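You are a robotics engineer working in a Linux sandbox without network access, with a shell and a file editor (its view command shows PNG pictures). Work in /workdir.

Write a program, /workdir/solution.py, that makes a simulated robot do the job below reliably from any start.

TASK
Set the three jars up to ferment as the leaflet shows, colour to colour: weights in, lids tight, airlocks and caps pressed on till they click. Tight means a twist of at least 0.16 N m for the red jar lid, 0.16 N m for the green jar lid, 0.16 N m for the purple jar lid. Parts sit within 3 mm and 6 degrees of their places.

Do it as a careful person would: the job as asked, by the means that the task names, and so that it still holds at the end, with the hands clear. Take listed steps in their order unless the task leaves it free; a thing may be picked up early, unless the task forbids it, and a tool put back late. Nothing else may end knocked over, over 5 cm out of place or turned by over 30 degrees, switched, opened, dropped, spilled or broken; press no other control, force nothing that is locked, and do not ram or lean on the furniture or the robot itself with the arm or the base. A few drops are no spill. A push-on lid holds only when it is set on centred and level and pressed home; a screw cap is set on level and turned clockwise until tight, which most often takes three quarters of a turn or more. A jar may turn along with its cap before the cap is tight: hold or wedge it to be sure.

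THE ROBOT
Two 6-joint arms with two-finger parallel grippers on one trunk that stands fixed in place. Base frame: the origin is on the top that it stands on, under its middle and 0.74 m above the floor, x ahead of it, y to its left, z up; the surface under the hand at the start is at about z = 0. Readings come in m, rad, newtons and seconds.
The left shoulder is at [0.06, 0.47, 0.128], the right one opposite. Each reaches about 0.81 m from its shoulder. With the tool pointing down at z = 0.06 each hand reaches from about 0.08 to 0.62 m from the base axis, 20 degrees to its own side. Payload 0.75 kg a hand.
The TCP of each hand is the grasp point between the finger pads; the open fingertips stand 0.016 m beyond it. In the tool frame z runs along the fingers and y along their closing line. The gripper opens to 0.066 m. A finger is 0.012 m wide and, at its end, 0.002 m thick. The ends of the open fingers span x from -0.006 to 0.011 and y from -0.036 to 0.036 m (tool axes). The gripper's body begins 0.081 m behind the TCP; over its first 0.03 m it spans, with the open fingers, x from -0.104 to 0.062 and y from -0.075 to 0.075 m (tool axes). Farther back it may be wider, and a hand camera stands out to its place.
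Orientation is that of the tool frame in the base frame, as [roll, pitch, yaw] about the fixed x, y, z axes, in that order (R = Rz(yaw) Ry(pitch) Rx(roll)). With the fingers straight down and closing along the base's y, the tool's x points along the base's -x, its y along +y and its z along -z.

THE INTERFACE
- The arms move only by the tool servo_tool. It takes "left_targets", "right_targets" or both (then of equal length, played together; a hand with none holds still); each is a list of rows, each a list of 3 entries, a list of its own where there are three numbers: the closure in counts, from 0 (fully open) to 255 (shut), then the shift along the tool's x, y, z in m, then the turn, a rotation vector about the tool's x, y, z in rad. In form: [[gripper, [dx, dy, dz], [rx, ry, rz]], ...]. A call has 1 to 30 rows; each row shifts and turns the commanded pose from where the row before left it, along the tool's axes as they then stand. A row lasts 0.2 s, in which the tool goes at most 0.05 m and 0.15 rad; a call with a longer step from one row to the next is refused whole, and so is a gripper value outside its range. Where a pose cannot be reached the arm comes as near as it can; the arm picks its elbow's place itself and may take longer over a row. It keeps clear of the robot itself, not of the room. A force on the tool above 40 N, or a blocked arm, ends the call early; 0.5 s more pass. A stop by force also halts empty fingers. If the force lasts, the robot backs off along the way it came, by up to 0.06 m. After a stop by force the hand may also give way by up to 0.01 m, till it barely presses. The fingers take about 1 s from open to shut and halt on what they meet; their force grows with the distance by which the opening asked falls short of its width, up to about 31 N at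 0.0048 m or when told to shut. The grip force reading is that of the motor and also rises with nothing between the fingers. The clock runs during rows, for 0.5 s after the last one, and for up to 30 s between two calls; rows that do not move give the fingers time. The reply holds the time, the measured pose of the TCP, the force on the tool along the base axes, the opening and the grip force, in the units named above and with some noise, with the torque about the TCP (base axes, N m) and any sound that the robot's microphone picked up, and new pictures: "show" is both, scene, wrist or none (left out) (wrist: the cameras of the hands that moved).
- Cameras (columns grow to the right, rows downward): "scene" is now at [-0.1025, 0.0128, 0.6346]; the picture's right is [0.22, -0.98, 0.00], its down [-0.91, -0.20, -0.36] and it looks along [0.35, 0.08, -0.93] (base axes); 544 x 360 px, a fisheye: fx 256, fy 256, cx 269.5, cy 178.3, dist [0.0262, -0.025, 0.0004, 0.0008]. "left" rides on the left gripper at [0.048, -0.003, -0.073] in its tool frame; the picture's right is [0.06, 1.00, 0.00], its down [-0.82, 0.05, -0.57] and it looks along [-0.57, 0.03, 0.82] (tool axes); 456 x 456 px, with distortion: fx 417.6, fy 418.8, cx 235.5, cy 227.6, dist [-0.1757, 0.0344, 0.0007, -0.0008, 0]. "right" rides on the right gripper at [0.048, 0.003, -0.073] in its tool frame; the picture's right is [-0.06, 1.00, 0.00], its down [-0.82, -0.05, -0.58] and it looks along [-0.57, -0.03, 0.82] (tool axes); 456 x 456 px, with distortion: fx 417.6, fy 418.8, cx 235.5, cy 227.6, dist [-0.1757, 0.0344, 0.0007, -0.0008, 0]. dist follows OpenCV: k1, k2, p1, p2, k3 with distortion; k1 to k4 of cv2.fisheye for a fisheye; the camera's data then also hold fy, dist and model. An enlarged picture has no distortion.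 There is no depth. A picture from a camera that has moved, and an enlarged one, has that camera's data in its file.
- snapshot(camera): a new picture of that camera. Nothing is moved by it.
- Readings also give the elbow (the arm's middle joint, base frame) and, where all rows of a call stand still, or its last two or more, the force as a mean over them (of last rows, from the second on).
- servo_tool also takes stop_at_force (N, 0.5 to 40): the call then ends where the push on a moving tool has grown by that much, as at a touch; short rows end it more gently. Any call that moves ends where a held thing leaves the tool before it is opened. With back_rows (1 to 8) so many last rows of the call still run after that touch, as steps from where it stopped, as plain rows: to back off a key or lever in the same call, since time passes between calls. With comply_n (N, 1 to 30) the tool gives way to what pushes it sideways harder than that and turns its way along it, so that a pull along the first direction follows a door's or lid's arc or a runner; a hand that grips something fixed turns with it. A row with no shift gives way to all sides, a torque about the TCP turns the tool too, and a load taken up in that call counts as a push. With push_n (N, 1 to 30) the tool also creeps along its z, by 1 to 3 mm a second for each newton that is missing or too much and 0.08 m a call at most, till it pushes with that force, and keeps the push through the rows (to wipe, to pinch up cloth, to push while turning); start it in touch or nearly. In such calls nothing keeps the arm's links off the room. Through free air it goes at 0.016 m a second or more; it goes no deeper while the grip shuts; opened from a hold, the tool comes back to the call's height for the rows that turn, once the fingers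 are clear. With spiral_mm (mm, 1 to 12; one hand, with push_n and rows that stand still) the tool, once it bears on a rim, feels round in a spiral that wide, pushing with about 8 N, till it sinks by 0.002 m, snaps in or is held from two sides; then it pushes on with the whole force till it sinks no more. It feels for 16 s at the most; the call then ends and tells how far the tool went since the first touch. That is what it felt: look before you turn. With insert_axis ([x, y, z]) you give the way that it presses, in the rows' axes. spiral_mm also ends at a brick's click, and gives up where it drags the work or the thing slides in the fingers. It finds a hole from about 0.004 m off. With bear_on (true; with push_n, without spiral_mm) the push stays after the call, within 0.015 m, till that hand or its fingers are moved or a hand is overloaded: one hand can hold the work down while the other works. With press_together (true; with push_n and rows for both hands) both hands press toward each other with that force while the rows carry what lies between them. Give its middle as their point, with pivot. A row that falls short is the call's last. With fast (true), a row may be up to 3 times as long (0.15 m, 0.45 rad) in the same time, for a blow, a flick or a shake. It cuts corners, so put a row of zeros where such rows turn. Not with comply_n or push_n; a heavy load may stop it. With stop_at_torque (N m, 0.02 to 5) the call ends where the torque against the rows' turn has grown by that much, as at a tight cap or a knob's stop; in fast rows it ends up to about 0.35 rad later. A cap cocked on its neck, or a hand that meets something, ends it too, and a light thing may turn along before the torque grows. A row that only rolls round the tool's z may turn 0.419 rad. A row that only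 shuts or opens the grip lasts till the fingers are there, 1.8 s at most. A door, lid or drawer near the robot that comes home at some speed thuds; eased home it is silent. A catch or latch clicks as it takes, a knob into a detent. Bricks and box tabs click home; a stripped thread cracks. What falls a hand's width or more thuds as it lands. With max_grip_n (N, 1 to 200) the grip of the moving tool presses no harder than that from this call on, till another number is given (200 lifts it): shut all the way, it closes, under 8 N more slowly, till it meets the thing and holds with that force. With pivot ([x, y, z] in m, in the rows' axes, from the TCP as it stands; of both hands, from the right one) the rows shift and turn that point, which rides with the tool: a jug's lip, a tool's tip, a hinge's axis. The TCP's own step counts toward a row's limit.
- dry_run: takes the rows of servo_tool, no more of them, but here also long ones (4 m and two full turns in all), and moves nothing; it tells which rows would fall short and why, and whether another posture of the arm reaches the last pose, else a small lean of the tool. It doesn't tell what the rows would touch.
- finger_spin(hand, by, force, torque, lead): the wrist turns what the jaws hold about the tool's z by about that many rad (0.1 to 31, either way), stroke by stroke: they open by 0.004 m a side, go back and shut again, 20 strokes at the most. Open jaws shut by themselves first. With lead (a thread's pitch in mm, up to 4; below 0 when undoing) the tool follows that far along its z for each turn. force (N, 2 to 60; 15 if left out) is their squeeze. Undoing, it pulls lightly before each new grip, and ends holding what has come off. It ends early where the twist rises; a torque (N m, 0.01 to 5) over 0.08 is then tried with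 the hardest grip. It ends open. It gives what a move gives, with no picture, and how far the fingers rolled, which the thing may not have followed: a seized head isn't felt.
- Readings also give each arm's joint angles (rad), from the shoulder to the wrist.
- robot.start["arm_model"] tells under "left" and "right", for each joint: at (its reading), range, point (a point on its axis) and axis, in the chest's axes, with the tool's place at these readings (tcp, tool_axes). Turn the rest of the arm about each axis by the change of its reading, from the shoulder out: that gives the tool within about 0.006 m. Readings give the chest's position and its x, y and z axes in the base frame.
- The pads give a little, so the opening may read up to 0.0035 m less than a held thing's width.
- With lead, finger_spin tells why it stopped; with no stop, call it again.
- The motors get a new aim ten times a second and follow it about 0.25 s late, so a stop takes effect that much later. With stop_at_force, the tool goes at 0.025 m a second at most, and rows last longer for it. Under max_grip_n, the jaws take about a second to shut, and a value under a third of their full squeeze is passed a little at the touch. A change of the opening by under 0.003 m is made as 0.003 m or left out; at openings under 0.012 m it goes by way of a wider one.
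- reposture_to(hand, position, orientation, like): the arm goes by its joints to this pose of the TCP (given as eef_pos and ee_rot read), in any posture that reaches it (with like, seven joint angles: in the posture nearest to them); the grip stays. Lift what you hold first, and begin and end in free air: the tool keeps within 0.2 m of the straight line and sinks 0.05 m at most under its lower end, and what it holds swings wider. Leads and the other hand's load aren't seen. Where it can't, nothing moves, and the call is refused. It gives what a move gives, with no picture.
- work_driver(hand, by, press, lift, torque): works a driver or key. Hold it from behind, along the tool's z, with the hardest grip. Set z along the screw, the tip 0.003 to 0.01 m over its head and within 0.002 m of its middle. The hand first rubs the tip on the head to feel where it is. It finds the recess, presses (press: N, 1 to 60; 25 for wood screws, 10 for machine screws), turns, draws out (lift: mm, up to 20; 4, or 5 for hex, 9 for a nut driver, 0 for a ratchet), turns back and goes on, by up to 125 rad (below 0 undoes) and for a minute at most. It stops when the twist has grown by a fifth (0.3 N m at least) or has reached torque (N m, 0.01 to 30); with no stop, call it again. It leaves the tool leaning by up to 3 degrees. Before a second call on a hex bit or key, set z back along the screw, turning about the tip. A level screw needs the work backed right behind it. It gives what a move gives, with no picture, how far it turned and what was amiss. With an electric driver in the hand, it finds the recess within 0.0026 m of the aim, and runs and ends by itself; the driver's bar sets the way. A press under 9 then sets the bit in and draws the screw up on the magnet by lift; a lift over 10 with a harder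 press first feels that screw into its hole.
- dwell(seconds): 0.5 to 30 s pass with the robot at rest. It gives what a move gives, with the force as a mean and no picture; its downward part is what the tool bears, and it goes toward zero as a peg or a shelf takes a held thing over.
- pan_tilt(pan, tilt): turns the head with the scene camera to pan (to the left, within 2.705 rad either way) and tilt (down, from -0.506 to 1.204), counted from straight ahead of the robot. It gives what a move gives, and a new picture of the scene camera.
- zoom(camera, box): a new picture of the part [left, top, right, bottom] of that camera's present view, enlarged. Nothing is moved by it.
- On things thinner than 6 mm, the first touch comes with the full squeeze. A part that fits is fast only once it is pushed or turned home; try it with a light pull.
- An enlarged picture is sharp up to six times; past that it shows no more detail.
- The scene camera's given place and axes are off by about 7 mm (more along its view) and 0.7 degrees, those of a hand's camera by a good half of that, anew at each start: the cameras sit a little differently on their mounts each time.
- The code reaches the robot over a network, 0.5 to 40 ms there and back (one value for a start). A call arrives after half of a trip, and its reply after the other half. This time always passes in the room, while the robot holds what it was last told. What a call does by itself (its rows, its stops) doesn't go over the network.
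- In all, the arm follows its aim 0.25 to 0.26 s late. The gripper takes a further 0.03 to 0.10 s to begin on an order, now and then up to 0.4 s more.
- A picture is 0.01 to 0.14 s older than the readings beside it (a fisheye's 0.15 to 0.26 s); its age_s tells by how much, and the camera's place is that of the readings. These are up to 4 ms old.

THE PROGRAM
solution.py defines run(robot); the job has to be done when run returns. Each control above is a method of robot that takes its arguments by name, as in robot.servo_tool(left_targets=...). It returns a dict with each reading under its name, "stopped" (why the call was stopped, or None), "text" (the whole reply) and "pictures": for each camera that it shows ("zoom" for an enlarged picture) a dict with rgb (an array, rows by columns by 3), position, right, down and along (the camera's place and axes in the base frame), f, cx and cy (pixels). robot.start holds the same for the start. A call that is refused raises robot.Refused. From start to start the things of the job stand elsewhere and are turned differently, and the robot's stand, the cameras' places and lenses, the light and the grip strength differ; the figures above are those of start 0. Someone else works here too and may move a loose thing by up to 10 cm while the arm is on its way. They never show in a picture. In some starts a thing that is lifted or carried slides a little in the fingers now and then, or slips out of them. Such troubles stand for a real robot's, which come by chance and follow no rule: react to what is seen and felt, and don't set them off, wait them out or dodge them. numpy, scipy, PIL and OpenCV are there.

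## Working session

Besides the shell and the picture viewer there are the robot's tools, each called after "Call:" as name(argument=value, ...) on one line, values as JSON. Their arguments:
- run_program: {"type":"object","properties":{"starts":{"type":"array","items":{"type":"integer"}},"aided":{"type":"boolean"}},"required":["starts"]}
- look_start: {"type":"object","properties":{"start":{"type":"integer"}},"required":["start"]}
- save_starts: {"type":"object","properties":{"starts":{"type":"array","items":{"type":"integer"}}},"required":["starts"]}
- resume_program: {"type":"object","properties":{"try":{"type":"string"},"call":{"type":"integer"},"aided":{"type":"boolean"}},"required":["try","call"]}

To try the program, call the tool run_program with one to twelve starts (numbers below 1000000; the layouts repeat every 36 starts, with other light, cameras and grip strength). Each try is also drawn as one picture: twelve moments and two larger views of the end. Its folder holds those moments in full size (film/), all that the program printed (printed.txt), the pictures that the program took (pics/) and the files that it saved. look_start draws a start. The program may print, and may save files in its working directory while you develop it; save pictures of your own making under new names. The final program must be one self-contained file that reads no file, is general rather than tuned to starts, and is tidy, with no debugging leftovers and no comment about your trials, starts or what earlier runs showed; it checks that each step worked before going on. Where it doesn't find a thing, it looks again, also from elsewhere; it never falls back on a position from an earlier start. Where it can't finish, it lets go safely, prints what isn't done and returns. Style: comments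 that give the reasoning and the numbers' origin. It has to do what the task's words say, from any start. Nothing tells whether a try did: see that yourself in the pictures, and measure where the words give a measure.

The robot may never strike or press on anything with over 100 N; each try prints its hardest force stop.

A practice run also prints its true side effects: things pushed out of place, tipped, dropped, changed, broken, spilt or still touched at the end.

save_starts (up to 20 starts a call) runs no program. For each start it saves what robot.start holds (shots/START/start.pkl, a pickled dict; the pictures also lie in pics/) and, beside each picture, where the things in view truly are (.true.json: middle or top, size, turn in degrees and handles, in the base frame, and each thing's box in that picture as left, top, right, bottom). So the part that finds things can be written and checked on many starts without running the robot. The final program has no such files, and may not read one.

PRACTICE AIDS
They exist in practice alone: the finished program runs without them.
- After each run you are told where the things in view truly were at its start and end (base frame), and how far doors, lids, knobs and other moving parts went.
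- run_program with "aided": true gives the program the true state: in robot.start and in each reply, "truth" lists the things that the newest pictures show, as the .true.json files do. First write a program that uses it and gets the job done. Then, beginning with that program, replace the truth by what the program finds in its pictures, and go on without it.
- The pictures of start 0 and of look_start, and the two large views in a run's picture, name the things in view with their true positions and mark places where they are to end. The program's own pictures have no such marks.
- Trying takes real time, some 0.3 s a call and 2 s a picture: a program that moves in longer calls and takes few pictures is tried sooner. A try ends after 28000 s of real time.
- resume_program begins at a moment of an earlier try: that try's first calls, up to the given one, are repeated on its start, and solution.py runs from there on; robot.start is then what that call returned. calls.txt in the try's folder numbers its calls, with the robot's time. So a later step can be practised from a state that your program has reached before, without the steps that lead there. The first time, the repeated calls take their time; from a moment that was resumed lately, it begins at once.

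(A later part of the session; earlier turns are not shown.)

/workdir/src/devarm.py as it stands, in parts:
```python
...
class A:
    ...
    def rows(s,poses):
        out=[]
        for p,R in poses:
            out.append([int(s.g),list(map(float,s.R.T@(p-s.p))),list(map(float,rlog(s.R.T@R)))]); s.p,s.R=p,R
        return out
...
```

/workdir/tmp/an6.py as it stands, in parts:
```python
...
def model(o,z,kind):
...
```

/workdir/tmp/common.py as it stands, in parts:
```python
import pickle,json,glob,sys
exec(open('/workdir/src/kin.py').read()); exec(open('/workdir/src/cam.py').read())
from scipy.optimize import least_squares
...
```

```bash
cd /workdir; mkdir -p old; mv src/* old/; sed -i "s#/workdir/src/#/workdir/old/#g" tmp/common.py
cat > src/a_geometry.py <<'E'
import itertools

import cv2
import numpy as np
from scipy.spatial.transform import Rotation

MM = 0.001
DEG = np.pi / 180
EX, EY, EZ = np.eye(3)


class Trouble(Exception):
    """A step did not go as planned; the caller looks again and retries."""


# ---------------------------------------------------------------- geometry
# A pose is a 4 x 4 matrix. Lengths are in m and angles in rad.

def unit(v):
    return v / (np.linalg.norm(v, axis=-1, keepdims=True) + 1e-12)


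def frame(position=(0, 0, 0), axes=np.eye(3)):
    pose = np.eye(4)
    pose[:3, :3], pose[:3, 3] = axes, position
    return pose


def shift(x=0.0, y=0.0, z=0.0):
    return frame((x, y, z))


def rotation(vector):
    return cv2.Rodrigues(np.array(vector, float))[0]


def rotvec(axes):
    return Rotation.from_matrix(axes[:3, :3]).as_rotvec()


def turn_y(angle):
    c, s = np.cos(angle), np.sin(angle)
    return np.array([[c, 0, s, 0], [0, 1, 0, 0], [-s, 0, c, 0], [0, 0, 0, 1]])


def turn_z(angle):
    c, s = np.cos(angle), np.sin(angle)
    return np.array([[c, -s, 0, 0], [s, c, 0, 0], [0, 0, 1, 0], [0, 0, 0, 1]])


def inverse(pose):
    return frame(-pose[:3, 3] @ pose[:3, :3], pose[:3, :3].T)


def apply(pose, points):
    return np.asarray(points) @ pose[:3, :3].T + pose[:3, 3]


def nudged(pose, step):
    """The pose shifted by step[:3] and turned about its own origin by step[3:]."""
    return frame(pose[:3, 3] + step[:3], rotation(step[3:]) @ pose[:3, :3])


def difference(goal, pose):
    """The step with which nudged() takes pose to goal."""
    return np.r_[goal[:3, 3] - pose[:3, 3], rotvec(goal[:3, :3] @ pose[:3, :3].T)]


def angle_between(a, b):
    return np.arccos(np.clip(unit(a) @ unit(b), -1, 1))


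def grid(*axes):
    return np.stack(np.meshgrid(*axes, indexing='ij'), -1).reshape(-1, len(axes))


def solve(residuals, x, mean, spread, scale, rounds=4):
    """Gauss-Newton with Cauchy weights (scale: the size of a fair residual) and
    a Gaussian prior. Returns the estimate and its covariance."""
    x = np.array(x, float)
    for _ in range(rounds):
        r = residuals(x)
        J = np.stack([(residuals(x + d) - r) * 1e3 for d in np.diag(spread) * 1e-3], 1)
        weighted = J.T / (scale ** 2 + r ** 2)
        cover = np.linalg.inv(weighted @ J + np.eye(len(x)))
        x -= spread * (cover @ (weighted @ r + (x - mean) / spread))
    return x, cover * np.outer(spread, spread)


# -------------------------------------------------------------- kinematics
# Waist, shoulder, elbow, forearm roll, wrist pitch and wrist roll. The link
# lengths and the joints' ranges (less a margin) are those of the arm model.

SHOULDER = {'left': np.array([0.06, 0.47, 0.128]), 'right': np.array([0.06, -0.47, 0.128])}
UPPER_ARM, ELBOW_OFFSET, FOREARM, HAND = 0.30585, 0.19595, 0.3, 0.1997
JOINT_LOW = np.array([-2.9, -1.5, 0.42, -2.88, 0.25, -2.88])
JOINT_HIGH = np.array([2.9, 1.15, 2.95, 2.88, 2.13, 2.88])


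def chain(side, q):
    """The tool's pose, and for each joint a point on its axis and the axis."""
    waist = turn_z(q[0])
    elbow = SHOULDER[side] + (waist @ turn_y(q[1] + ELBOW_OFFSET))[:3, 2] * UPPER_ARM
    fore = waist @ turn_y(q[1] + q[2])
    wrist = elbow + fore[:3, 2] * FOREARM
    rolled = fore @ turn_z(q[3])
    tool = rolled @ turn_y(q[4]) @ turn_z(q[5])
    tool[:3, 3] = wrist + tool[:3, 2] * HAND
    points = np.array([SHOULDER[side], SHOULDER[side], elbow, wrist, wrist, wrist])
    axes = np.array([EZ, waist[:3, 1], waist[:3, 1], fore[:3, 2], rolled[:3, 1], tool[:3, 2]])
    return tool, points, axes


def forward(side, q):
    return chain(side, q)[0]


def jacobian(side, q):
    tool, points, axes = chain(side, q)
    return np.vstack([np.cross(axes, tool[:3, 3] - points).T, axes.T])


def backward(side, tool):
    """Joint angles for a tool pose (elbow up, wrist bent down), or None."""
    wrist = tool[:3, 3] - tool[:3, 2] * HAND - SHOULDER[side]
    waist, out, far = np.arctan2(wrist[1], wrist[0]), np.hypot(wrist[0], wrist[1]), np.linalg.norm(wrist)
    if not 0.05 < far < UPPER_ARM + FOREARM:
        return None
    upper = np.arctan2(out, wrist[2]) - np.arccos((UPPER_ARM ** 2 + far ** 2 - FOREARM ** 2) / (2 * UPPER_ARM * far))
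    fore = np.arctan2(out - UPPER_ARM * np.sin(upper), wrist[2] - UPPER_ARM * np.cos(upper))
    W = (turn_z(waist) @ turn_y(fore)).T @ tool
    return np.array([waist, upper - ELBOW_OFFSET, fore - upper + ELBOW_OFFSET, np.arctan2(W[1, 2], W[0, 2]),
                     np.arccos(np.clip(W[2, 2], -1, 1)), np.arctan2(W[2, 1], -W[2, 0])])


def in_range(q):
    return q is not None and (q >= JOINT_LOW).all() and (q <= JOINT_HIGH).all()


def weight_torque(side, q, load=0.0):
    """Torque of the links' weight (rough masses) and of a load at each joint."""
    tool, points, axes = chain(side, q)
    torque = np.zeros(6)
    for mass, centre, joints in ((0.8, 0.3 * points[1] + 0.7 * points[2], 2), (0.7, (points[2] + points[3]) / 2, 3),
                                 (0.9, points[3] + 0.085 * tool[:3, 2], 6), (load, tool[:3, 3], 6)):
        arm = centre - points
        torque[:joints] += 9.81 * mass * (axes[:, 1] * arm[:, 0] - axes[:, 0] * arm[:, 1])[:joints]
    return torque


def read_pose(reply, side):
    return frame(reply[side + '_eef_pos'], Rotation.from_euler('xyz', reply[side + '_ee_rot']).as_matrix())


def read_joints(reply, side):
    """The joint readings, sharpened by the pose reading, which has more digits."""
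    q = np.array(reply[side + '_joint angles'])[[0, 1, 3, 4, 5, 6]]
    if side == 'left':
        q = q * [-1, 1, 1, -1, 1, -1]
    weights = np.array([10, 10, 10, 1, 1, 1])
    J = jacobian(side, q) * weights[:, None]
    error = difference(read_pose(reply, side), forward(side, q)) * weights
    return q + np.linalg.solve(J.T @ J + 0.5 * np.eye(6), J.T @ error)
E
cat > src/b_view.py <<'E'


# ---------------------------------------------------------------- pictures

class View:
    """A picture, balanced so that the white table reads (1, 1, 1), with its camera."""

    def __init__(self, picture, white=None):
        u, _, vt = np.linalg.svd(np.array([picture['right'], picture['down'], picture['along']], float).T)
        self.pose = frame(picture['position'], u @ vt)
        self.focal = np.array([picture['f'], picture.get('fy', picture['f'])], float)
        self.centre = np.array([picture['cx'], picture['cy']], float)
        self.model, self.dist = picture.get('model'), picture.get('dist')
        rgb = np.asarray(picture['rgb'], np.float32)
        self.white = table_white(rgb) if white is None else white
        self.rgb = rgb / self.white
        self.size = np.array(rgb.shape[1::-1])
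        self.hidden = np.zeros(rgb.shape[:2], np.float32)
        self.channels = {}

    @property
    def eye(self):
        return self.pose[:3, 3]

    def lens(self, ray):
        """OpenCV's two lens models, from camera axes to pixels."""
        depth = np.maximum(ray[..., 2], 1e-4)
        x, y, k = ray[..., 0] / depth, ray[..., 1] / depth, self.dist
        if self.model == 'fisheye':
            r = np.hypot(x, y) + 1e-12
            t = np.arctan(r)
            s = t * (1 + k[0] * t ** 2 + k[1] * t ** 4 + k[2] * t ** 6 + k[3] * t ** 8) / r
            x, y = x * s, y * s
        elif self.model:
            m = np.minimum(x * x + y * y, 1.5)
            s = 1 + m * (k[0] + m * (k[1] + m * k[4]))
            x, y = (x * s + 2 * k[2] * x * y + k[3] * (m + 2 * x * x),
                    y * s + k[2] * (m + 2 * y * y) + 2 * k[3] * x * y)
        return np.stack([x, y], -1) * self.focal + self.centre

    def project(self, points):
        return self.lens((np.asarray(points) - self.eye) @ self.pose[:3, :3])

    def shows(self, pixels):
        inside = ((pixels > 3) & (pixels < self.size - 4)).all(-1)
        return inside & (sample(self.hidden, pixels) < 0.01)

    def channel(self, name):
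        if name not in self.channels:
            self.channels[name] = colourness(self.rgb, name).astype(np.float32)
        return self.channels[name]


def table_white(rgb):
    """The table's colour: the median of the brighter, nearly grey pixels."""
    pixels = rgb[::4, ::4].reshape(-1, 3)
    top = pixels.max(1)
    grey = (top - pixels.min(1) < 0.25 * top) & (top >= np.median(top))
    return np.median(pixels[grey] if grey.sum() > 50 else pixels, 0).astype(np.float32) + 1


def colourness(rgb, name):
    """How much each pixel has of a colour, whatever the brightness: 0 for grey."""
    r, g, b = rgb[..., 0], rgb[..., 1], rgb[..., 2]
    top = np.maximum(np.maximum(r, g), b)
    if name == 'dark':
        return -np.log(top + 0.25)
    if name == 'rack':
        return np.clip(np.max([colourness(rgb, n) for n in ('wood', 'red', 'green', 'purple')], 0), 0, 0.3)
    if name == 'wood':
        return 2 * np.minimum(r - g, g - b) / (top + 0.08)
    if name == 'red':
        return (np.minimum(r - g, r - b) - np.maximum(g - b, 0)) / (top + 0.08)
    if name == 'green':
        return np.minimum(g - r, g - b) / (top + 0.08)
    return np.minimum(b - g, 2 * (r - g)) / (top + 0.08)


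def sample(image, pixels):
    """Bilinear samples; remap takes at most 32767 rows, hence the padded block."""
    flat = pixels.reshape(-1, 2)
    block = np.zeros((len(flat) // 256 + 1, 256, 2), np.float32)
    block.reshape(-1, 2)[:len(flat)] = flat
    values = cv2.remap(image, block, None, cv2.INTER_LINEAR, borderMode=cv2.BORDER_REPLICATE)
    return values.reshape((-1,) + image.shape[2:])[:len(flat)].reshape(pixels.shape[:-1] + image.shape[2:])


def table_map(tiles, white):
    """Joins enlarged pictures of one camera into the picture that the camera
    would take if it looked straight down: a map of the table, 0.8 mm a pixel."""
    eye, step = np.array(tiles[0]['position']), 0.8 * MM
    x, y = np.arange(0.84, -0.06, -step), np.arange(0.76, -0.76, -step)
    total, weight = np.zeros((len(x), len(y), 3), np.float32), np.full((len(x), len(y)), 1e-6, np.float32)
    for tile in (View(t, np.float32(1)) for t in tiles):
        K = np.array([[tile.focal[0], 0, tile.centre[0]], [0, tile.focal[1], tile.centre[1]], [0, 0, 1]])
        H = K @ tile.pose[:3, :3].T @ np.array([[0, -step, x[0] - eye[0]], [-step, 0, y[0] - eye[1]], [0, 0, -eye[2]]])
        rim = np.minimum(*[np.minimum(k, n - 1 - k) for k, n in zip(np.indices(tile.size[::-1]), tile.size[::-1])])
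        part, share = [cv2.warpPerspective(a, H, (len(y), len(x)), flags=cv2.INTER_LINEAR | cv2.WARP_INVERSE_MAP)
                       for a in (tile.rgb, rim.astype(np.float32) ** 2)]
        total += part * share[..., None]
        weight += share
    view = View(dict(rgb=total / weight[..., None], position=eye, right=-EY, down=-EX, along=-EZ, f=eye[2] / step,
                     cx=(y[0] - eye[1]) / step, cy=(x[0] - eye[0]) / step), white)
    view.hidden = (weight < 4).astype(np.float32)
    return view
E
cat > tmp/survey_run.py <<'E'
import pickle
def tiles(view):
    pts=np.array([[0.0,0.62,0],[0.0,-0.62,0],[0.0,0,0],[0.64,0.62,0.11],[0.64,-0.62,0.03],[0.64,0,0.11],[0.3,0.64,0.11],[0.3,-0.64,0.03]])
    uv=view.project(pts); lo,hi=uv.min(0),uv.max(0)
    side=max((hi-lo)/[4,2])+8
    print(lo,hi,side)
    return [[int(u),int(v),int(u+side),int(v+side)] for v in np.linspace(lo[1]-2,hi[1]+2-side,2) for u in np.linspace(lo[0]-2,hi[0]+2-side,4)]
def run(robot):
    log={'start':robot.start}
    for h in SHOULDER:
        q0=read_joints(robot.start,h); park=frame((0.2,SHOULDER[h][1]*1.15,0.33))@turn_z(np.sign(SHOULDER[h][1])*0.47)@turn_y(np.pi-0.3)
        q1=backward(h,park); mid=q1.copy(); mid[0]=q0[0]
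        T=forward(h,q0); rows=[]
        for q in list(np.linspace(q0,mid,12))+list(np.linspace(mid,q1,17)):
            N=forward(h,q); D=inverse(T)@N; T=N; rows.append([0,D[:3,3].tolist(),rotvec(D).tolist()])
        log[h]=rows
    r=robot.servo_tool(left_targets=log['left'],right_targets=log['right'],show='wrist'); log['park']=r
    r=robot.pan_tilt(pan=0,tilt=1.1); log['scene']=r
    log['tiles']=[robot.zoom(camera='scene',box=b) for b in tiles(View(r['pictures']['scene']))]
    pickle.dump(log,open('log.pkl','wb'))
E
cat src/a_geometry.py src/b_view.py tmp/survey_run.py > solution.py; python - <<'E'
import pickle,numpy as np
exec(open('/workdir/solution.py').read())
np.set_printoptions(precision=3,suppress=True)
P=[]
for s in range(36):
    d=pickle.load(open(f'/workdir/shots/{s}/start.pkl','rb'))
    for h in SHOULDER:
        q=read_joints(d,h); P.append(np.r_[read_pose(d,h)[:3,3]*[1,np.sign(SHOULDER[h][1]),1],q[1:],np.abs(difference(read_pose(d,h),forward(h,q))).max()*1000])
P=np.array(P); print(P.min(0),P.max(0))
print(backward('left',frame((0.2,0.47*1.15,0.33))@turn_z(0.47)@turn_y(np.pi-0.3)))
E
```

```text
[ 0.267  0.019  0.205 -0.219  0.446 -0.003  1.489 -1.059  0.109] [0.402 0.47  0.318 0.741 1.749 0.003 1.97  1.098 1.196]
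[ 0.464 -0.781  1.874  0.002  1.748 -0.005]
```

Call:
run_program(starts=[2,8,14,18,20,23,24,26,28,34], aided=true)

```text
start 2: the program ran to its end; ended at 8 s after 10 calls; force stops 0; side effects: none; picture: runs/012_start2/film.png
truly, at the start (base frame, m): jar of peppers middle [0.204, 0.117, 0.055], turned 88.0 degrees; glass weight middle [0.252, 0.421, 0.012], turned 146.0 degrees; jar of pickles middle [0.558, 0.224, 0.055], turned -81.0 degrees; glass weight middle [0.102, 0.203, 0.012], turned -18.0 degrees; jar of beets middle [0.185, -0.022, 0.055], turned -88.0 degrees; glass weight middle [0.431, 0.142, 0.012], turned 71.0 degrees; red jar lid middle [0.462, -0.269, 0.011], turned 94.0 degrees; red airlock middle [0.349, -0.59, 0.016], turned 70.0 degrees; red airlock cap middle [0.301, -0.342, 0.007], turned -15.0 degrees; green jar lid middle [0.179, -0.101, 0.011], turned -14.0 degrees; green airlock middle [0.398, -0.293, 0.016], turned -101.0 degrees; green airlock cap middle [0.196, -0.258, 0.007], turned 132.0 degrees; purple jar lid middle [0.179, -0.565, 0.011], turned 175.0 degrees; purple airlock middle [0.474, -0.381, 0.016], turned 85.0 degrees; purple airlock cap middle [0.163, -0.179, 0.007], turned 169.0 degrees; airlock block middle [0.42, -0.425, 0.011], turned -90.0 degrees
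truly, at the end (base frame, m): jar of peppers middle [0.204, 0.117, 0.055], turned 88.0 degrees; glass weight middle [0.252, 0.421, 0.012], turned 146.0 degrees; jar of pickles middle [0.558, 0.224, 0.055], turned -81.0 degrees; glass weight middle [0.102, 0.203, 0.012], turned -18.0 degrees; jar of beets middle [0.185, -0.022, 0.055], turned -88.0 degrees; glass weight middle [0.431, 0.142, 0.012], turned 71.0 degrees; red jar lid middle [0.462, -0.269, 0.011], turned 94.0 degrees; red airlock middle [0.349, -0.59, 0.016], turned 70.0 degrees; red airlock cap middle [0.301, -0.342, 0.007], turned -15.0 degrees; green jar lid middle [0.179, -0.101, 0.011], turned -14.0 degrees; green airlock middle [0.398, -0.293, 0.016], turned -101.0 degrees; green airlock cap middle [0.196, -0.258, 0.007], turned 132.0 degrees; purple jar lid middle [0.179, -0.565, 0.011], turned 175.0 degrees; purple airlock middle [0.474, -0.381, 0.016], turned 85.0 degrees; purple airlock cap middle [0.163, -0.179, 0.007], turned 169.0 degrees; airlock block middle [0.42, -0.425, 0.011], turned -90.0 degrees
[69.78719385 56.65403437] [469.21280615 262.16368427] 110.7548249477286

start 8: the program ran to its end; ended at 8 s after 10 calls; force stops 0; side effects: none; picture: runs/012_start8/film.png
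truly, at the start (base frame, m): jar of peppers middle [0.116, 0.162, 0.055], turned -61.0 degrees; glass weight middle [0.19, 0.049, 0.012], turned -49.0 degrees; jar of pickles middle [0.373, 0.508, 0.055], turned -63.0 degrees; glass weight middle [0.266, 0.522, 0.012], turned 177.0 degrees; jar of beets middle [0.191, 0.256, 0.055], turned 34.0 degrees; glass weight middle [0.316, 0.324, 0.012], turned 78.0 degrees; red jar lid middle [0.246, -0.142, 0.011], turned -137.0 degrees; red airlock middle [0.123, -0.256, 0.016], turned -34.0 degrees; red airlock cap middle [0.2, 0.126, 0.007], turned 120.0 degrees; green jar lid middle [0.151, -0.36, 0.011], turned -111.0 degrees; green airlock middle [0.399, -0.019, 0.016], turned -64.0 degrees; green airlock cap middle [0.318, -0.384, 0.007], turned 159.0 degrees; purple jar lid middle [0.093, -0.153, 0.011], turned 146.0 degrees; purple airlock middle [0.454, -0.214, 0.016], turned 57.0 degrees; purple airlock cap middle [0.091, 0.043, 0.007], turned -13.0 degrees; airlock block middle [0.37, -0.225, 0.011], turned -90.0 degrees
truly, at the end (base frame, m): jar of peppers middle [0.116, 0.162, 0.055], turned -61.0 degrees; glass weight middle [0.19, 0.049, 0.012], turned -49.0 degrees; jar of pickles middle [0.373, 0.508, 0.055], turned -63.0 degrees; glass weight middle [0.266, 0.522, 0.012], turned 177.0 degrees; jar of beets middle [0.191, 0.256, 0.055], turned 34.0 degrees; glass weight middle [0.316, 0.324, 0.012], turned 78.0 degrees; red jar lid middle [0.246, -0.142, 0.011], turned -137.0 degrees; red airlock middle [0.123, -0.256, 0.016], turned -34.0 degrees; red airlock cap middle [0.2, 0.126, 0.007], turned 120.0 degrees; green jar lid middle [0.151, -0.36, 0.011], turned -111.0 degrees; green airlock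 middle [0.399, -0.019, 0.016], turned -64.0 degrees; green airlock cap middle [0.318, -0.384, 0.007], turned 159.0 degrees; purple jar lid middle [0.093, -0.153, 0.011], turned 146.0 degrees; purple airlock middle [0.454, -0.214, 0.016], turned 57.0 degrees; purple airlock cap middle [0.091, 0.043, 0.007], turned -13.0 degrees
[69.77007137 56.60245796] [469.17984541 262.08963002] 110.74358603110625

start 14: the program ran to its end; ended at 8 s after 10 calls; force stops 0; side effects: none; picture: runs/012_start14/film.png
truly, at the start (base frame, m): jar of peppers middle [0.171, 0.065, 0.055], turned -3.0 degrees; glass weight middle [0.428, 0.072, 0.012], turned 10.0 degrees; jar of pickles middle [0.552, 0.387, 0.055], turned -95.0 degrees; glass weight middle [0.418, 0.26, 0.012], turned -151.0 degrees; jar of beets middle [0.313, 0.256, 0.055], turned 143.0 degrees; glass weight middle [0.177, 0.322, 0.012], turned -168.0 degrees; red jar lid middle [0.157, -0.324, 0.011], turned 60.0 degrees; red airlock middle [0.276, -0.468, 0.016], turned -132.0 degrees; red airlock cap middle [0.25, 0.047, 0.007], turned 94.0 degrees; green jar lid middle [0.216, -0.113, 0.011], turned -167.0 degrees; green airlock middle [0.448, -0.181, 0.016], turned 141.0 degrees; green airlock cap middle [0.296, -0.211, 0.007], turned -105.0 degrees; purple jar lid middle [0.32, -0.321, 0.011], turned -77.0 degrees; purple airlock middle [0.498, -0.304, 0.016], turned -14.0 degrees; purple airlock cap middle [0.235, -0.247, 0.007], turned 81.0 degrees; leaflet middle [0.632, 0.106, 0.133], turned -82.0 degrees
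truly, at the end (base frame, m): jar of peppers middle [0.171, 0.065, 0.055], turned -3.0 degrees; glass weight middle [0.428, 0.072, 0.012], turned 10.0 degrees; jar of pickles middle [0.552, 0.387, 0.055], turned -95.0 degrees; glass weight middle [0.418, 0.26, 0.012], turned -151.0 degrees; jar of beets middle [0.313, 0.256, 0.055], turned 143.0 degrees; glass weight middle [0.177, 0.322, 0.012], turned -168.0 degrees; red jar lid middle [0.157, -0.324, 0.011], turned 60.0 degrees; red airlock middle [0.276, -0.468, 0.016], turned -132.0 degrees; red airlock cap middle [0.25, 0.047, 0.007], turned 94.0 degrees; green jar lid middle [0.216, -0.113, 0.011], turned -167.0 degrees; green airlock middle [0.448, -0.181, 0.016], turned 141.0 degrees; green airlock cap middle [0.296, -0.211, 0.007], turned -105.0 degrees; purple jar lid middle [0.32, -0.321, 0.011], turned -77.0 degrees; purple airlock middle [0.498, -0.304, 0.016], turned -14.0 degrees; purple airlock cap middle [0.235, -0.247, 0.007], turned 81.0 degrees; airlock block middle [0.42, -0.325, 0.011], turned -90.0 degrees
[69.66747211 56.15772068] [469.04928808 261.64122123] 110.74175027495824

start 18: the program ran to its end; ended at 8 s after 10 calls; force stops 0; side effects: none; picture: runs/012_start18/film.png
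truly, at the start (base frame, m): jar of peppers middle [0.284, 0.409, 0.055], turned 148.0 degrees; glass weight middle [0.164, 0.124, 0.012], turned 0.0 degrees; jar of pickles middle [0.387, 0.366, 0.055], turned 114.0 degrees; glass weight middle [0.266, 0.278, 0.012], turned 174.0 degrees; jar of beets middle [0.043, 0.162, 0.055], turned -112.0 degrees; glass weight middle [0.231, 0.164, 0.012], turned 121.0 degrees; red jar lid middle [0.307, -0.19, 0.011], turned -16.0 degrees; red airlock middle [0.432, 0.089, 0.016], turned 138.0 degrees; red airlock cap middle [0.206, -0.222, 0.007], turned -127.0 degrees; green jar lid middle [0.244, -0.081, 0.011], turned -65.0 degrees; green airlock middle [0.229, -0.408, 0.016], turned -174.0 degrees; green airlock cap middle [0.576, -0.307, 0.007], turned 177.0 degrees; purple jar lid middle [0.156, 0.03, 0.011], turned 116.0 degrees; purple airlock middle [0.414, -0.121, 0.016], turned -64.0 degrees; purple airlock cap middle [0.309, -0.309, 0.007], turned 96.0 degrees; leaflet middle [0.578, 0.123, 0.133], turned -85.0 degrees
truly, at the end (base frame, m): jar of peppers middle [0.284, 0.409, 0.055], turned 148.0 degrees; glass weight middle [0.164, 0.124, 0.012], turned 0.0 degrees; jar of pickles middle [0.387, 0.366, 0.055], turned 114.0 degrees; glass weight middle [0.266, 0.278, 0.012], turned 174.0 degrees; jar of beets middle [0.043, 0.162, 0.055], turned -112.0 degrees; glass weight middle [0.231, 0.164, 0.012], turned 121.0 degrees; red jar lid middle [0.307, -0.19, 0.011], turned -16.0 degrees; red airlock middle [0.432, 0.089, 0.016], turned 138.0 degrees; red airlock cap middle [0.206, -0.222, 0.007], turned -127.0 degrees; green jar lid middle [0.244, -0.081, 0.011], turned -65.0 degrees; green airlock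 middle [0.229, -0.408, 0.016], turned -174.0 degrees; green airlock cap middle [0.576, -0.307, 0.007], turned 177.0 degrees; purple jar lid middle [0.156, 0.03, 0.011], turned 116.0 degrees; purple airlock middle [0.414, -0.121, 0.016], turned -64.0 degrees; purple airlock cap middle [0.309, -0.309, 0.007], turned 96.0 degrees
[69.87441906 56.61430256] [469.28563706 262.10138267] 110.74354005613866

start 20: the program ran to its end; ended at 8 s after 10 calls; force stops 0; side effects: none; picture: runs/012_start20/film.png
truly, at the start (base frame, m): jar of peppers middle [0.458, 0.081, 0.055], turned -41.0 degrees; glass weight middle [0.192, -0.027, 0.012], turned 125.0 degrees; jar of pickles middle [0.283, 0.396, 0.055], turned -25.0 degrees; glass weight middle [0.439, 0.377, 0.012], turned 41.0 degrees; jar of beets middle [0.158, 0.064, 0.055], turned -177.0 degrees; glass weight middle [0.47, 0.21, 0.012], turned 26.0 degrees; red jar lid middle [0.152, -0.323, 0.011], turned 160.0 degrees; red airlock middle [0.126, -0.22, 0.03], turned 115.0 degrees; red airlock cap middle [0.121, -0.234, 0.007], turned -144.0 degrees; green jar lid middle [0.474, -0.066, 0.011], turned 77.0 degrees; green airlock middle [0.388, -0.252, 0.026], turned -175.0 degrees; green airlock cap middle [0.249, -0.46, 0.007], turned 160.0 degrees; purple jar lid middle [0.278, -0.309, 0.011], turned 10.0 degrees; purple airlock middle [0.235, -0.173, 0.016], turned 55.0 degrees; purple airlock cap middle [0.466, -0.191, 0.007], turned 164.0 degrees; airlock block middle [0.434, -0.341, 0.011], turned -92.0 degrees
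truly, at the end (base frame, m): jar of peppers middle [0.458, 0.081, 0.055], turned -41.0 degrees; glass weight middle [0.192, -0.027, 0.012], turned 125.0 degrees; jar of pickles middle [0.283, 0.396, 0.055], turned -25.0 degrees; glass weight middle [0.439, 0.377, 0.012], turned 41.0 degrees; jar of beets middle [0.158, 0.064, 0.055], turned -177.0 degrees; glass weight middle [0.47, 0.21, 0.012], turned 26.0 degrees; red jar lid middle [0.152, -0.323, 0.011], turned 160.0 degrees; red airlock middle [0.126, -0.22, 0.03], turned 115.0 degrees; red airlock cap middle [0.121, -0.234, 0.007], turned -144.0 degrees; green jar lid middle [0.474, -0.066, 0.011], turned 77.0 degrees; green airlock middle [0.388, -0.252, 0.026], turned -175.0 degrees; green airlock cap middle [0.249, -0.46, 0.007], turned 160.0 degrees; purple jar lid middle [0.278, -0.309, 0.011], turned 10.0 degrees; purple airlock middle [0.235, -0.173, 0.016], turned 55.0 degrees; purple airlock cap middle [0.466, -0.191, 0.007], turned 164.0 degrees; airlock block middle [0.434, -0.341, 0.011], turned -92.0 degrees
[69.8323027  56.73000806] [469.25934588 262.21663014] 110.74331103810295

start 23: the program ran to its end; ended at 8 s after 10 calls; force stops 0; side effects: none; picture: runs/012_start23/film.png
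truly, at the start (base frame, m): jar of peppers middle [0.31, 0.321, 0.055], turned 82.0 degrees; glass weight middle [0.421, 0.358, 0.012], turned -142.0 degrees; jar of pickles middle [0.196, 0.201, 0.055], turned 7.0 degrees; glass weight middle [0.414, 0.145, 0.012], turned -160.0 degrees; jar of beets middle [0.199, 0.022, 0.055], turned 116.0 degrees; glass weight middle [0.331, 0.144, 0.012], turned -74.0 degrees; red jar lid middle [0.225, -0.197, 0.011], turned 133.0 degrees; red airlock middle [0.163, -0.246, 0.016], turned 114.0 degrees; red airlock cap middle [0.31, -0.311, 0.007], turned 45.0 degrees; green jar lid middle [0.19, -0.104, 0.011], turned -8.0 degrees; green airlock middle [0.2, -0.491, 0.016], turned -112.0 degrees; green airlock cap middle [0.304, -0.468, 0.007], turned -63.0 degrees; purple jar lid middle [0.431, -0.144, 0.011], turned -177.0 degrees; purple airlock middle [0.273, -0.566, 0.016], turned -108.0 degrees; purple airlock cap middle [0.51, -0.415, 0.007], turned -165.0 degrees; leaflet middle [0.616, -0.132, 0.133], turned -79.0 degrees
truly, at the end (base frame, m): jar of peppers middle [0.31, 0.321, 0.055], turned 82.0 degrees; glass weight middle [0.421, 0.358, 0.012], turned -142.0 degrees; jar of pickles middle [0.196, 0.201, 0.055], turned 7.0 degrees; glass weight middle [0.414, 0.145, 0.012], turned -160.0 degrees; jar of beets middle [0.199, 0.022, 0.055], turned 116.0 degrees; glass weight middle [0.331, 0.144, 0.012], turned -74.0 degrees; red jar lid middle [0.225, -0.197, 0.011], turned 133.0 degrees; red airlock middle [0.163, -0.246, 0.016], turned 114.0 degrees; red airlock cap middle [0.31, -0.311, 0.007], turned 45.0 degrees; green jar lid middle [0.19, -0.104, 0.011], turned -8.0 degrees; green airlock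 middle [0.2, -0.491, 0.016], turned -112.0 degrees; green airlock cap middle [0.304, -0.468, 0.007], turned -63.0 degrees; purple jar lid middle [0.431, -0.144, 0.011], turned -177.0 degrees; purple airlock middle [0.273, -0.566, 0.016], turned -108.0 degrees; purple airlock cap middle [0.51, -0.415, 0.007], turned -165.0 degrees; airlock block middle [0.42, -0.425, 0.011], turned -90.0 degrees
[69.73507418 57.19825936] [469.19275297 262.68819243] 110.74496653790854

start 24: the program ran to its end; ended at 8 s after 10 calls; force stops 0; side effects: none; picture: runs/012_start24/film.png
truly, at the start (base frame, m): jar of peppers middle [0.446, 0.364, 0.055], turned -69.0 degrees; glass weight middle [0.363, 0.521, 0.012], turned -66.0 degrees; jar of pickles middle [0.267, 0.594, 0.055], turned 30.0 degrees; glass weight middle [0.194, 0.305, 0.012], turned -108.0 degrees; jar of beets middle [0.27, 0.365, 0.055], turned 167.0 degrees; glass weight middle [0.433, 0.476, 0.012], turned 97.0 degrees; red airlock middle [0.166, -0.092, 0.016], turned -1.0 degrees; red airlock cap middle [0.227, -0.239, 0.007], turned 132.0 degrees; green jar lid middle [0.202, 0.102, 0.011], turned -135.0 degrees; green airlock middle [0.257, -0.088, 0.016], turned -89.0 degrees; green airlock cap middle [0.445, 0.176, 0.007], turned -122.0 degrees; purple jar lid middle [0.452, -0.025, 0.011], turned -172.0 degrees; purple airlock middle [0.405, -0.092, 0.016], turned 168.0 degrees; purple airlock cap middle [0.501, -0.275, 0.007], turned -23.0 degrees; airlock block middle [0.42, -0.225, 0.011], turned -90.0 degrees; leaflet middle [0.649, 0.013, 0.133], turned -87.0 degrees
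truly, at the end (base frame, m): jar of peppers middle [0.446, 0.364, 0.055], turned -69.0 degrees; glass weight middle [0.363, 0.521, 0.012], turned -66.0 degrees; jar of pickles middle [0.267, 0.594, 0.055], turned 30.0 degrees; glass weight middle [0.194, 0.305, 0.012], turned -108.0 degrees; jar of beets middle [0.27, 0.365, 0.055], turned 167.0 degrees; glass weight middle [0.433, 0.476, 0.012], turned 97.0 degrees; red jar lid middle [0.414, -0.424, 0.011], turned 35.0 degrees; red airlock middle [0.166, -0.092, 0.016], turned -1.0 degrees; red airlock cap middle [0.227, -0.239, 0.007], turned 132.0 degrees; green jar lid middle [0.202, 0.102, 0.011], turned -135.0 degrees; green airlock middle [0.257, -0.088, 0.016], turned -89.0 degrees; green airlock cap middle [0.445, 0.176, 0.007], turned -122.0 degrees; purple jar lid middle [0.452, -0.025, 0.011], turned -172.0 degrees; purple airlock middle [0.405, -0.092, 0.016], turned 168.0 degrees; purple airlock cap middle [0.501, -0.275, 0.007], turned -23.0 degrees
[69.83982569 56.57939112] [469.24648537 262.06667212] 110.7436405025806

start 26: the program ran to its end; ended at 8 s after 10 calls; force stops 0; side effects: none; picture: runs/012_start26/film.png
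truly, at the start (base frame, m): jar of peppers middle [0.449, 0.139, 0.055], turned 15.0 degrees; glass weight middle [0.448, 0.268, 0.012], turned -94.0 degrees; jar of pickles middle [0.498, 0.454, 0.055], turned 145.0 degrees; glass weight middle [0.309, 0.316, 0.012], turned 176.0 degrees; jar of beets middle [0.335, 0.404, 0.055], turned -107.0 degrees; glass weight middle [0.175, 0.289, 0.012], turned -49.0 degrees; red jar lid middle [0.226, -0.367, 0.011], turned 67.0 degrees; red airlock middle [0.257, -0.281, 0.016], turned 173.0 degrees; red airlock cap middle [0.365, -0.172, 0.007], turned 41.0 degrees; green jar lid middle [0.108, -0.166, 0.011], turned -80.0 degrees; green airlock middle [0.402, -0.277, 0.024], turned 119.0 degrees; green airlock cap middle [0.182, 0.054, 0.007], turned -130.0 degrees; purple jar lid middle [0.225, -0.061, 0.011], turned -52.0 degrees; purple airlock middle [0.453, 0.022, 0.016], turned -56.0 degrees; purple airlock cap middle [0.317, -0.26, 0.007], turned -92.0 degrees; airlock block middle [0.485, -0.235, 0.011], turned -122.0 degrees
truly, at the end (base frame, m): jar of peppers middle [0.449, 0.139, 0.055], turned 15.0 degrees; glass weight middle [0.448, 0.268, 0.012], turned -94.0 degrees; jar of pickles middle [0.498, 0.454, 0.055], turned 145.0 degrees; glass weight middle [0.309, 0.316, 0.012], turned 176.0 degrees; jar of beets middle [0.335, 0.404, 0.055], turned -107.0 degrees; glass weight middle [0.175, 0.289, 0.012], turned -49.0 degrees; red jar lid middle [0.226, -0.367, 0.011], turned 67.0 degrees; red airlock middle [0.257, -0.281, 0.016], turned 173.0 degrees; red airlock cap middle [0.365, -0.172, 0.007], turned 41.0 degrees; green jar lid middle [0.108, -0.166, 0.011], turned -80.0 degrees; green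 airlock middle [0.402, -0.277, 0.024], turned 119.0 degrees; green airlock cap middle [0.182, 0.054, 0.007], turned -130.0 degrees; purple jar lid middle [0.225, -0.061, 0.011], turned -52.0 degrees; purple airlock middle [0.453, 0.022, 0.016], turned -56.0 degrees; purple airlock cap middle [0.317, -0.26, 0.007], turned -92.0 degrees
[69.79665285 56.57936477] [469.20334715 262.06665352] 110.74364437284001

start 28: the program ran to its end; ended at 8 s after 10 calls; force stops 0; side effects: none; picture: runs/012_start28/film.png
truly, at the start (base frame, m): jar of peppers middle [0.432, 0.078, 0.055], turned 90.0 degrees; glass weight middle [0.474, 0.29, 0.012], turned 93.0 degrees; jar of pickles middle [0.258, 0.251, 0.055], turned -178.0 degrees; glass weight middle [0.043, 0.223, 0.012], turned -10.0 degrees; jar of beets middle [0.446, 0.374, 0.055], turned 86.0 degrees; glass weight middle [0.066, 0.311, 0.012], turned -37.0 degrees; red jar lid middle [0.25, -0.464, 0.011], turned 40.0 degrees; red airlock middle [0.353, -0.51, 0.025], turned -117.0 degrees; red airlock cap middle [0.015, -0.18, 0.007], turned -121.0 degrees; green jar lid middle [0.199, -0.146, 0.011], turned 101.0 degrees; green airlock middle [0.053, -0.145, 0.019], turned 14.0 degrees; green airlock cap middle [0.446, -0.476, 0.007], turned -25.0 degrees; purple jar lid middle [0.301, -0.555, 0.011], turned -12.0 degrees; purple airlock middle [0.186, -0.053, 0.016], turned -178.0 degrees; purple airlock cap middle [0.037, -0.112, 0.007], turned -112.0 degrees; airlock block middle [0.36, -0.391, 0.011], turned -86.0 degrees
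truly, at the end (base frame, m): jar of peppers middle [0.432, 0.078, 0.055], turned 90.0 degrees; glass weight middle [0.474, 0.29, 0.012], turned 93.0 degrees; jar of pickles middle [0.258, 0.251, 0.055], turned -178.0 degrees; glass weight middle [0.043, 0.223, 0.012], turned -10.0 degrees; jar of beets middle [0.446, 0.374, 0.055], turned 86.0 degrees; glass weight middle [0.066, 0.311, 0.012], turned -37.0 degrees; red jar lid middle [0.25, -0.464, 0.011], turned 40.0 degrees; red airlock middle [0.353, -0.51, 0.025], turned -117.0 degrees; red airlock cap middle [0.015, -0.18, 0.007], turned -121.0 degrees; green jar lid middle [0.199, -0.146, 0.011], turned 101.0 degrees; green airlock middle [0.053, -0.145, 0.019], turned 14.0 degrees; green airlock cap middle [0.446, -0.476, 0.007], turned -25.0 degrees; purple jar lid middle [0.301, -0.555, 0.011], turned -12.0 degrees; purple airlock middle [0.186, -0.053, 0.016], turned -178.0 degrees; purple airlock cap middle [0.037, -0.112, 0.007], turned -112.0 degrees; airlock block middle [0.36, -0.391, 0.011], turned -86.0 degrees
[69.76259043 56.85720418] [469.16507103 262.32591543] 110.73435562248004

start 34: the program ran to its end; ended at 8 s after 10 calls; force stops 0; side effects: none; picture: runs/012_start34/film.png
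truly, at the start (base frame, m): jar of peppers middle [0.372, 0.458, 0.055], turned -6.0 degrees; glass weight middle [0.419, 0.317, 0.012], turned 90.0 degrees; jar of pickles middle [0.466, 0.15, 0.055], turned -14.0 degrees; glass weight middle [0.203, 0.417, 0.012], turned -169.0 degrees; jar of beets middle [0.346, 0.572, 0.055], turned 38.0 degrees; glass weight middle [0.298, 0.296, 0.012], turned 47.0 degrees; red jar lid middle [0.518, -0.32, 0.011], turned -43.0 degrees; red airlock middle [0.401, -0.115, 0.054], turned 162.0 degrees; red airlock cap middle [0.21, 0.219, 0.007], turned 36.0 degrees; green jar lid middle [0.265, -0.08, 0.011], turned 124.0 degrees; green airlock middle [0.21, -0.238, 0.016], turned 122.0 degrees; green airlock cap middle [0.054, -0.311, 0.007], turned -29.0 degrees; purple jar lid middle [0.163, -0.081, 0.011], turned 105.0 degrees; purple airlock middle [0.509, -0.186, 0.016], turned -58.0 degrees; purple airlock cap middle [0.445, 0.005, 0.007], turned 57.0 degrees; airlock block middle [0.392, -0.182, 0.011], turned -98.0 degrees
truly, at the end (base frame, m): jar of peppers middle [0.372, 0.458, 0.055], turned -6.0 degrees; glass weight middle [0.419, 0.317, 0.012], turned 90.0 degrees; jar of pickles middle [0.466, 0.15, 0.055], turned -14.0 degrees; glass weight middle [0.203, 0.417, 0.012], turned -169.0 degrees; jar of beets middle [0.346, 0.572, 0.055], turned 38.0 degrees; glass weight middle [0.298, 0.296, 0.012], turned 47.0 degrees; red jar lid middle [0.518, -0.32, 0.011], turned -43.0 degrees; red airlock middle [0.401, -0.115, 0.054], turned 162.0 degrees; red airlock cap middle [0.21, 0.219, 0.007], turned 36.0 degrees; green jar lid middle [0.265, -0.08, 0.011], turned 124.0 degrees; green airlock middle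 [0.21, -0.238, 0.016], turned 122.0 degrees; green airlock cap middle [0.054, -0.311, 0.007], turned -29.0 degrees; purple jar lid middle [0.163, -0.081, 0.011], turned 105.0 degrees; purple airlock middle [0.509, -0.186, 0.016], turned -58.0 degrees; purple airlock cap middle [0.445, 0.005, 0.007], turned 57.0 degrees
[69.85913293 57.07628651] [469.35045842 262.60667256] 110.76519302496325
```

```bash
cd /workdir
cat > tmp/dv.py <<'E'
import pickle,json,glob,sys,time
for _f in sorted(glob.glob('/workdir/src/[a-y]_*.py')): exec(compile(open(_f).read(),_f,'exec'))
np.set_printoptions(precision=3,suppress=True,linewidth=200)
def truths(s):
    seen={}
    for c in ['scene','left','right']:
        for t in json.load(open(f'/workdir/shots/{s%36}/pics/000_{c}.true.json'))['things']:
            seen[(t['name'],tuple(t['centre']))]=t
    return list(seen.values())
def img8(v,gain=200): return np.clip(v.rgb*gain,0,255).astype(np.uint8)[...,::-1].copy()
def draw(v,sets,scale=1,crop=None,gain=200):
    im=img8(v,gain); o=np.zeros(2)
    if crop is not None:
        c=np.maximum(np.array(crop,int),0); im=im[c[1]:c[3],c[0]:c[2]]; o=c[:2]
    im=cv2.resize(im,None,fx=scale,fy=scale,interpolation=cv2.INTER_CUBIC if scale>1 else cv2.INTER_AREA)
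    for uv,col in sets:
        for p in uv:
            if np.all(np.abs(p)<5000): cv2.circle(im,tuple(np.round(((p-o+0.5)*scale-0.5)*4).astype(int)),4,col,-1,cv2.LINE_AA,2)
    return im
def montage(ims,cols,name='/workdir/tmp/g.png',w=None):
    if w: ims=[cv2.resize(i,(w,int(i.shape[0]*w/i.shape[1])),interpolation=cv2.INTER_AREA) for i in ims]
    H=max(i.shape[0] for i in ims);W=max(i.shape[1] for i in ims)
    ims=[cv2.copyMakeBorder(i,0,H-i.shape[0],0,W-i.shape[1],0) for i in ims]
    while len(ims)%cols: ims.append(ims[0]*0)
    cv2.imwrite(name,np.vstack([np.hstack(ims[r:r+cols]) for r in range(0,len(ims),cols)]))
def load_map(s):
    log=pickle.load(open(f'/workdir/runs/012_start{s}/log.pkl','rb'))
    return table_map([t['pictures']['zoom'] for t in log['tiles']],None),log
SS=(2,8,14,18,20,23,24,26,28,34)
E
python - <<'E'
exec(open('/workdir/tmp/dv.py').read())
ims=[]
for s in (20,26,34,24):
    t=time.time(); v,log=load_map(s); print(time.time()-t,v.white,[int(t['pictures']['zoom']['f']) for t in log['tiles']]); ims.append(draw(v,[],0.52))
montage(ims,2)
print([t for t in log['scene']['truth'] if 'leaf' in t['name']])
E
```

```text
0.9856431484222412 [187.339 182.989 177.688] [720, 1074, 1075, 725, 796, 1146, 1149, 802]
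1.2926204204559326 [167.573 178.088 188.5  ] [720, 1074, 1075, 725, 796, 1146, 1149, 802]
0.9481103420257568 [176.075 158.526 142.767] [722, 1086, 1087, 727, 796, 1146, 1152, 802]
0.8655178546905518 [183.609 170.562 153.   ] [720, 1074, 1075, 725, 796, 1146, 1149, 802]
[]
```

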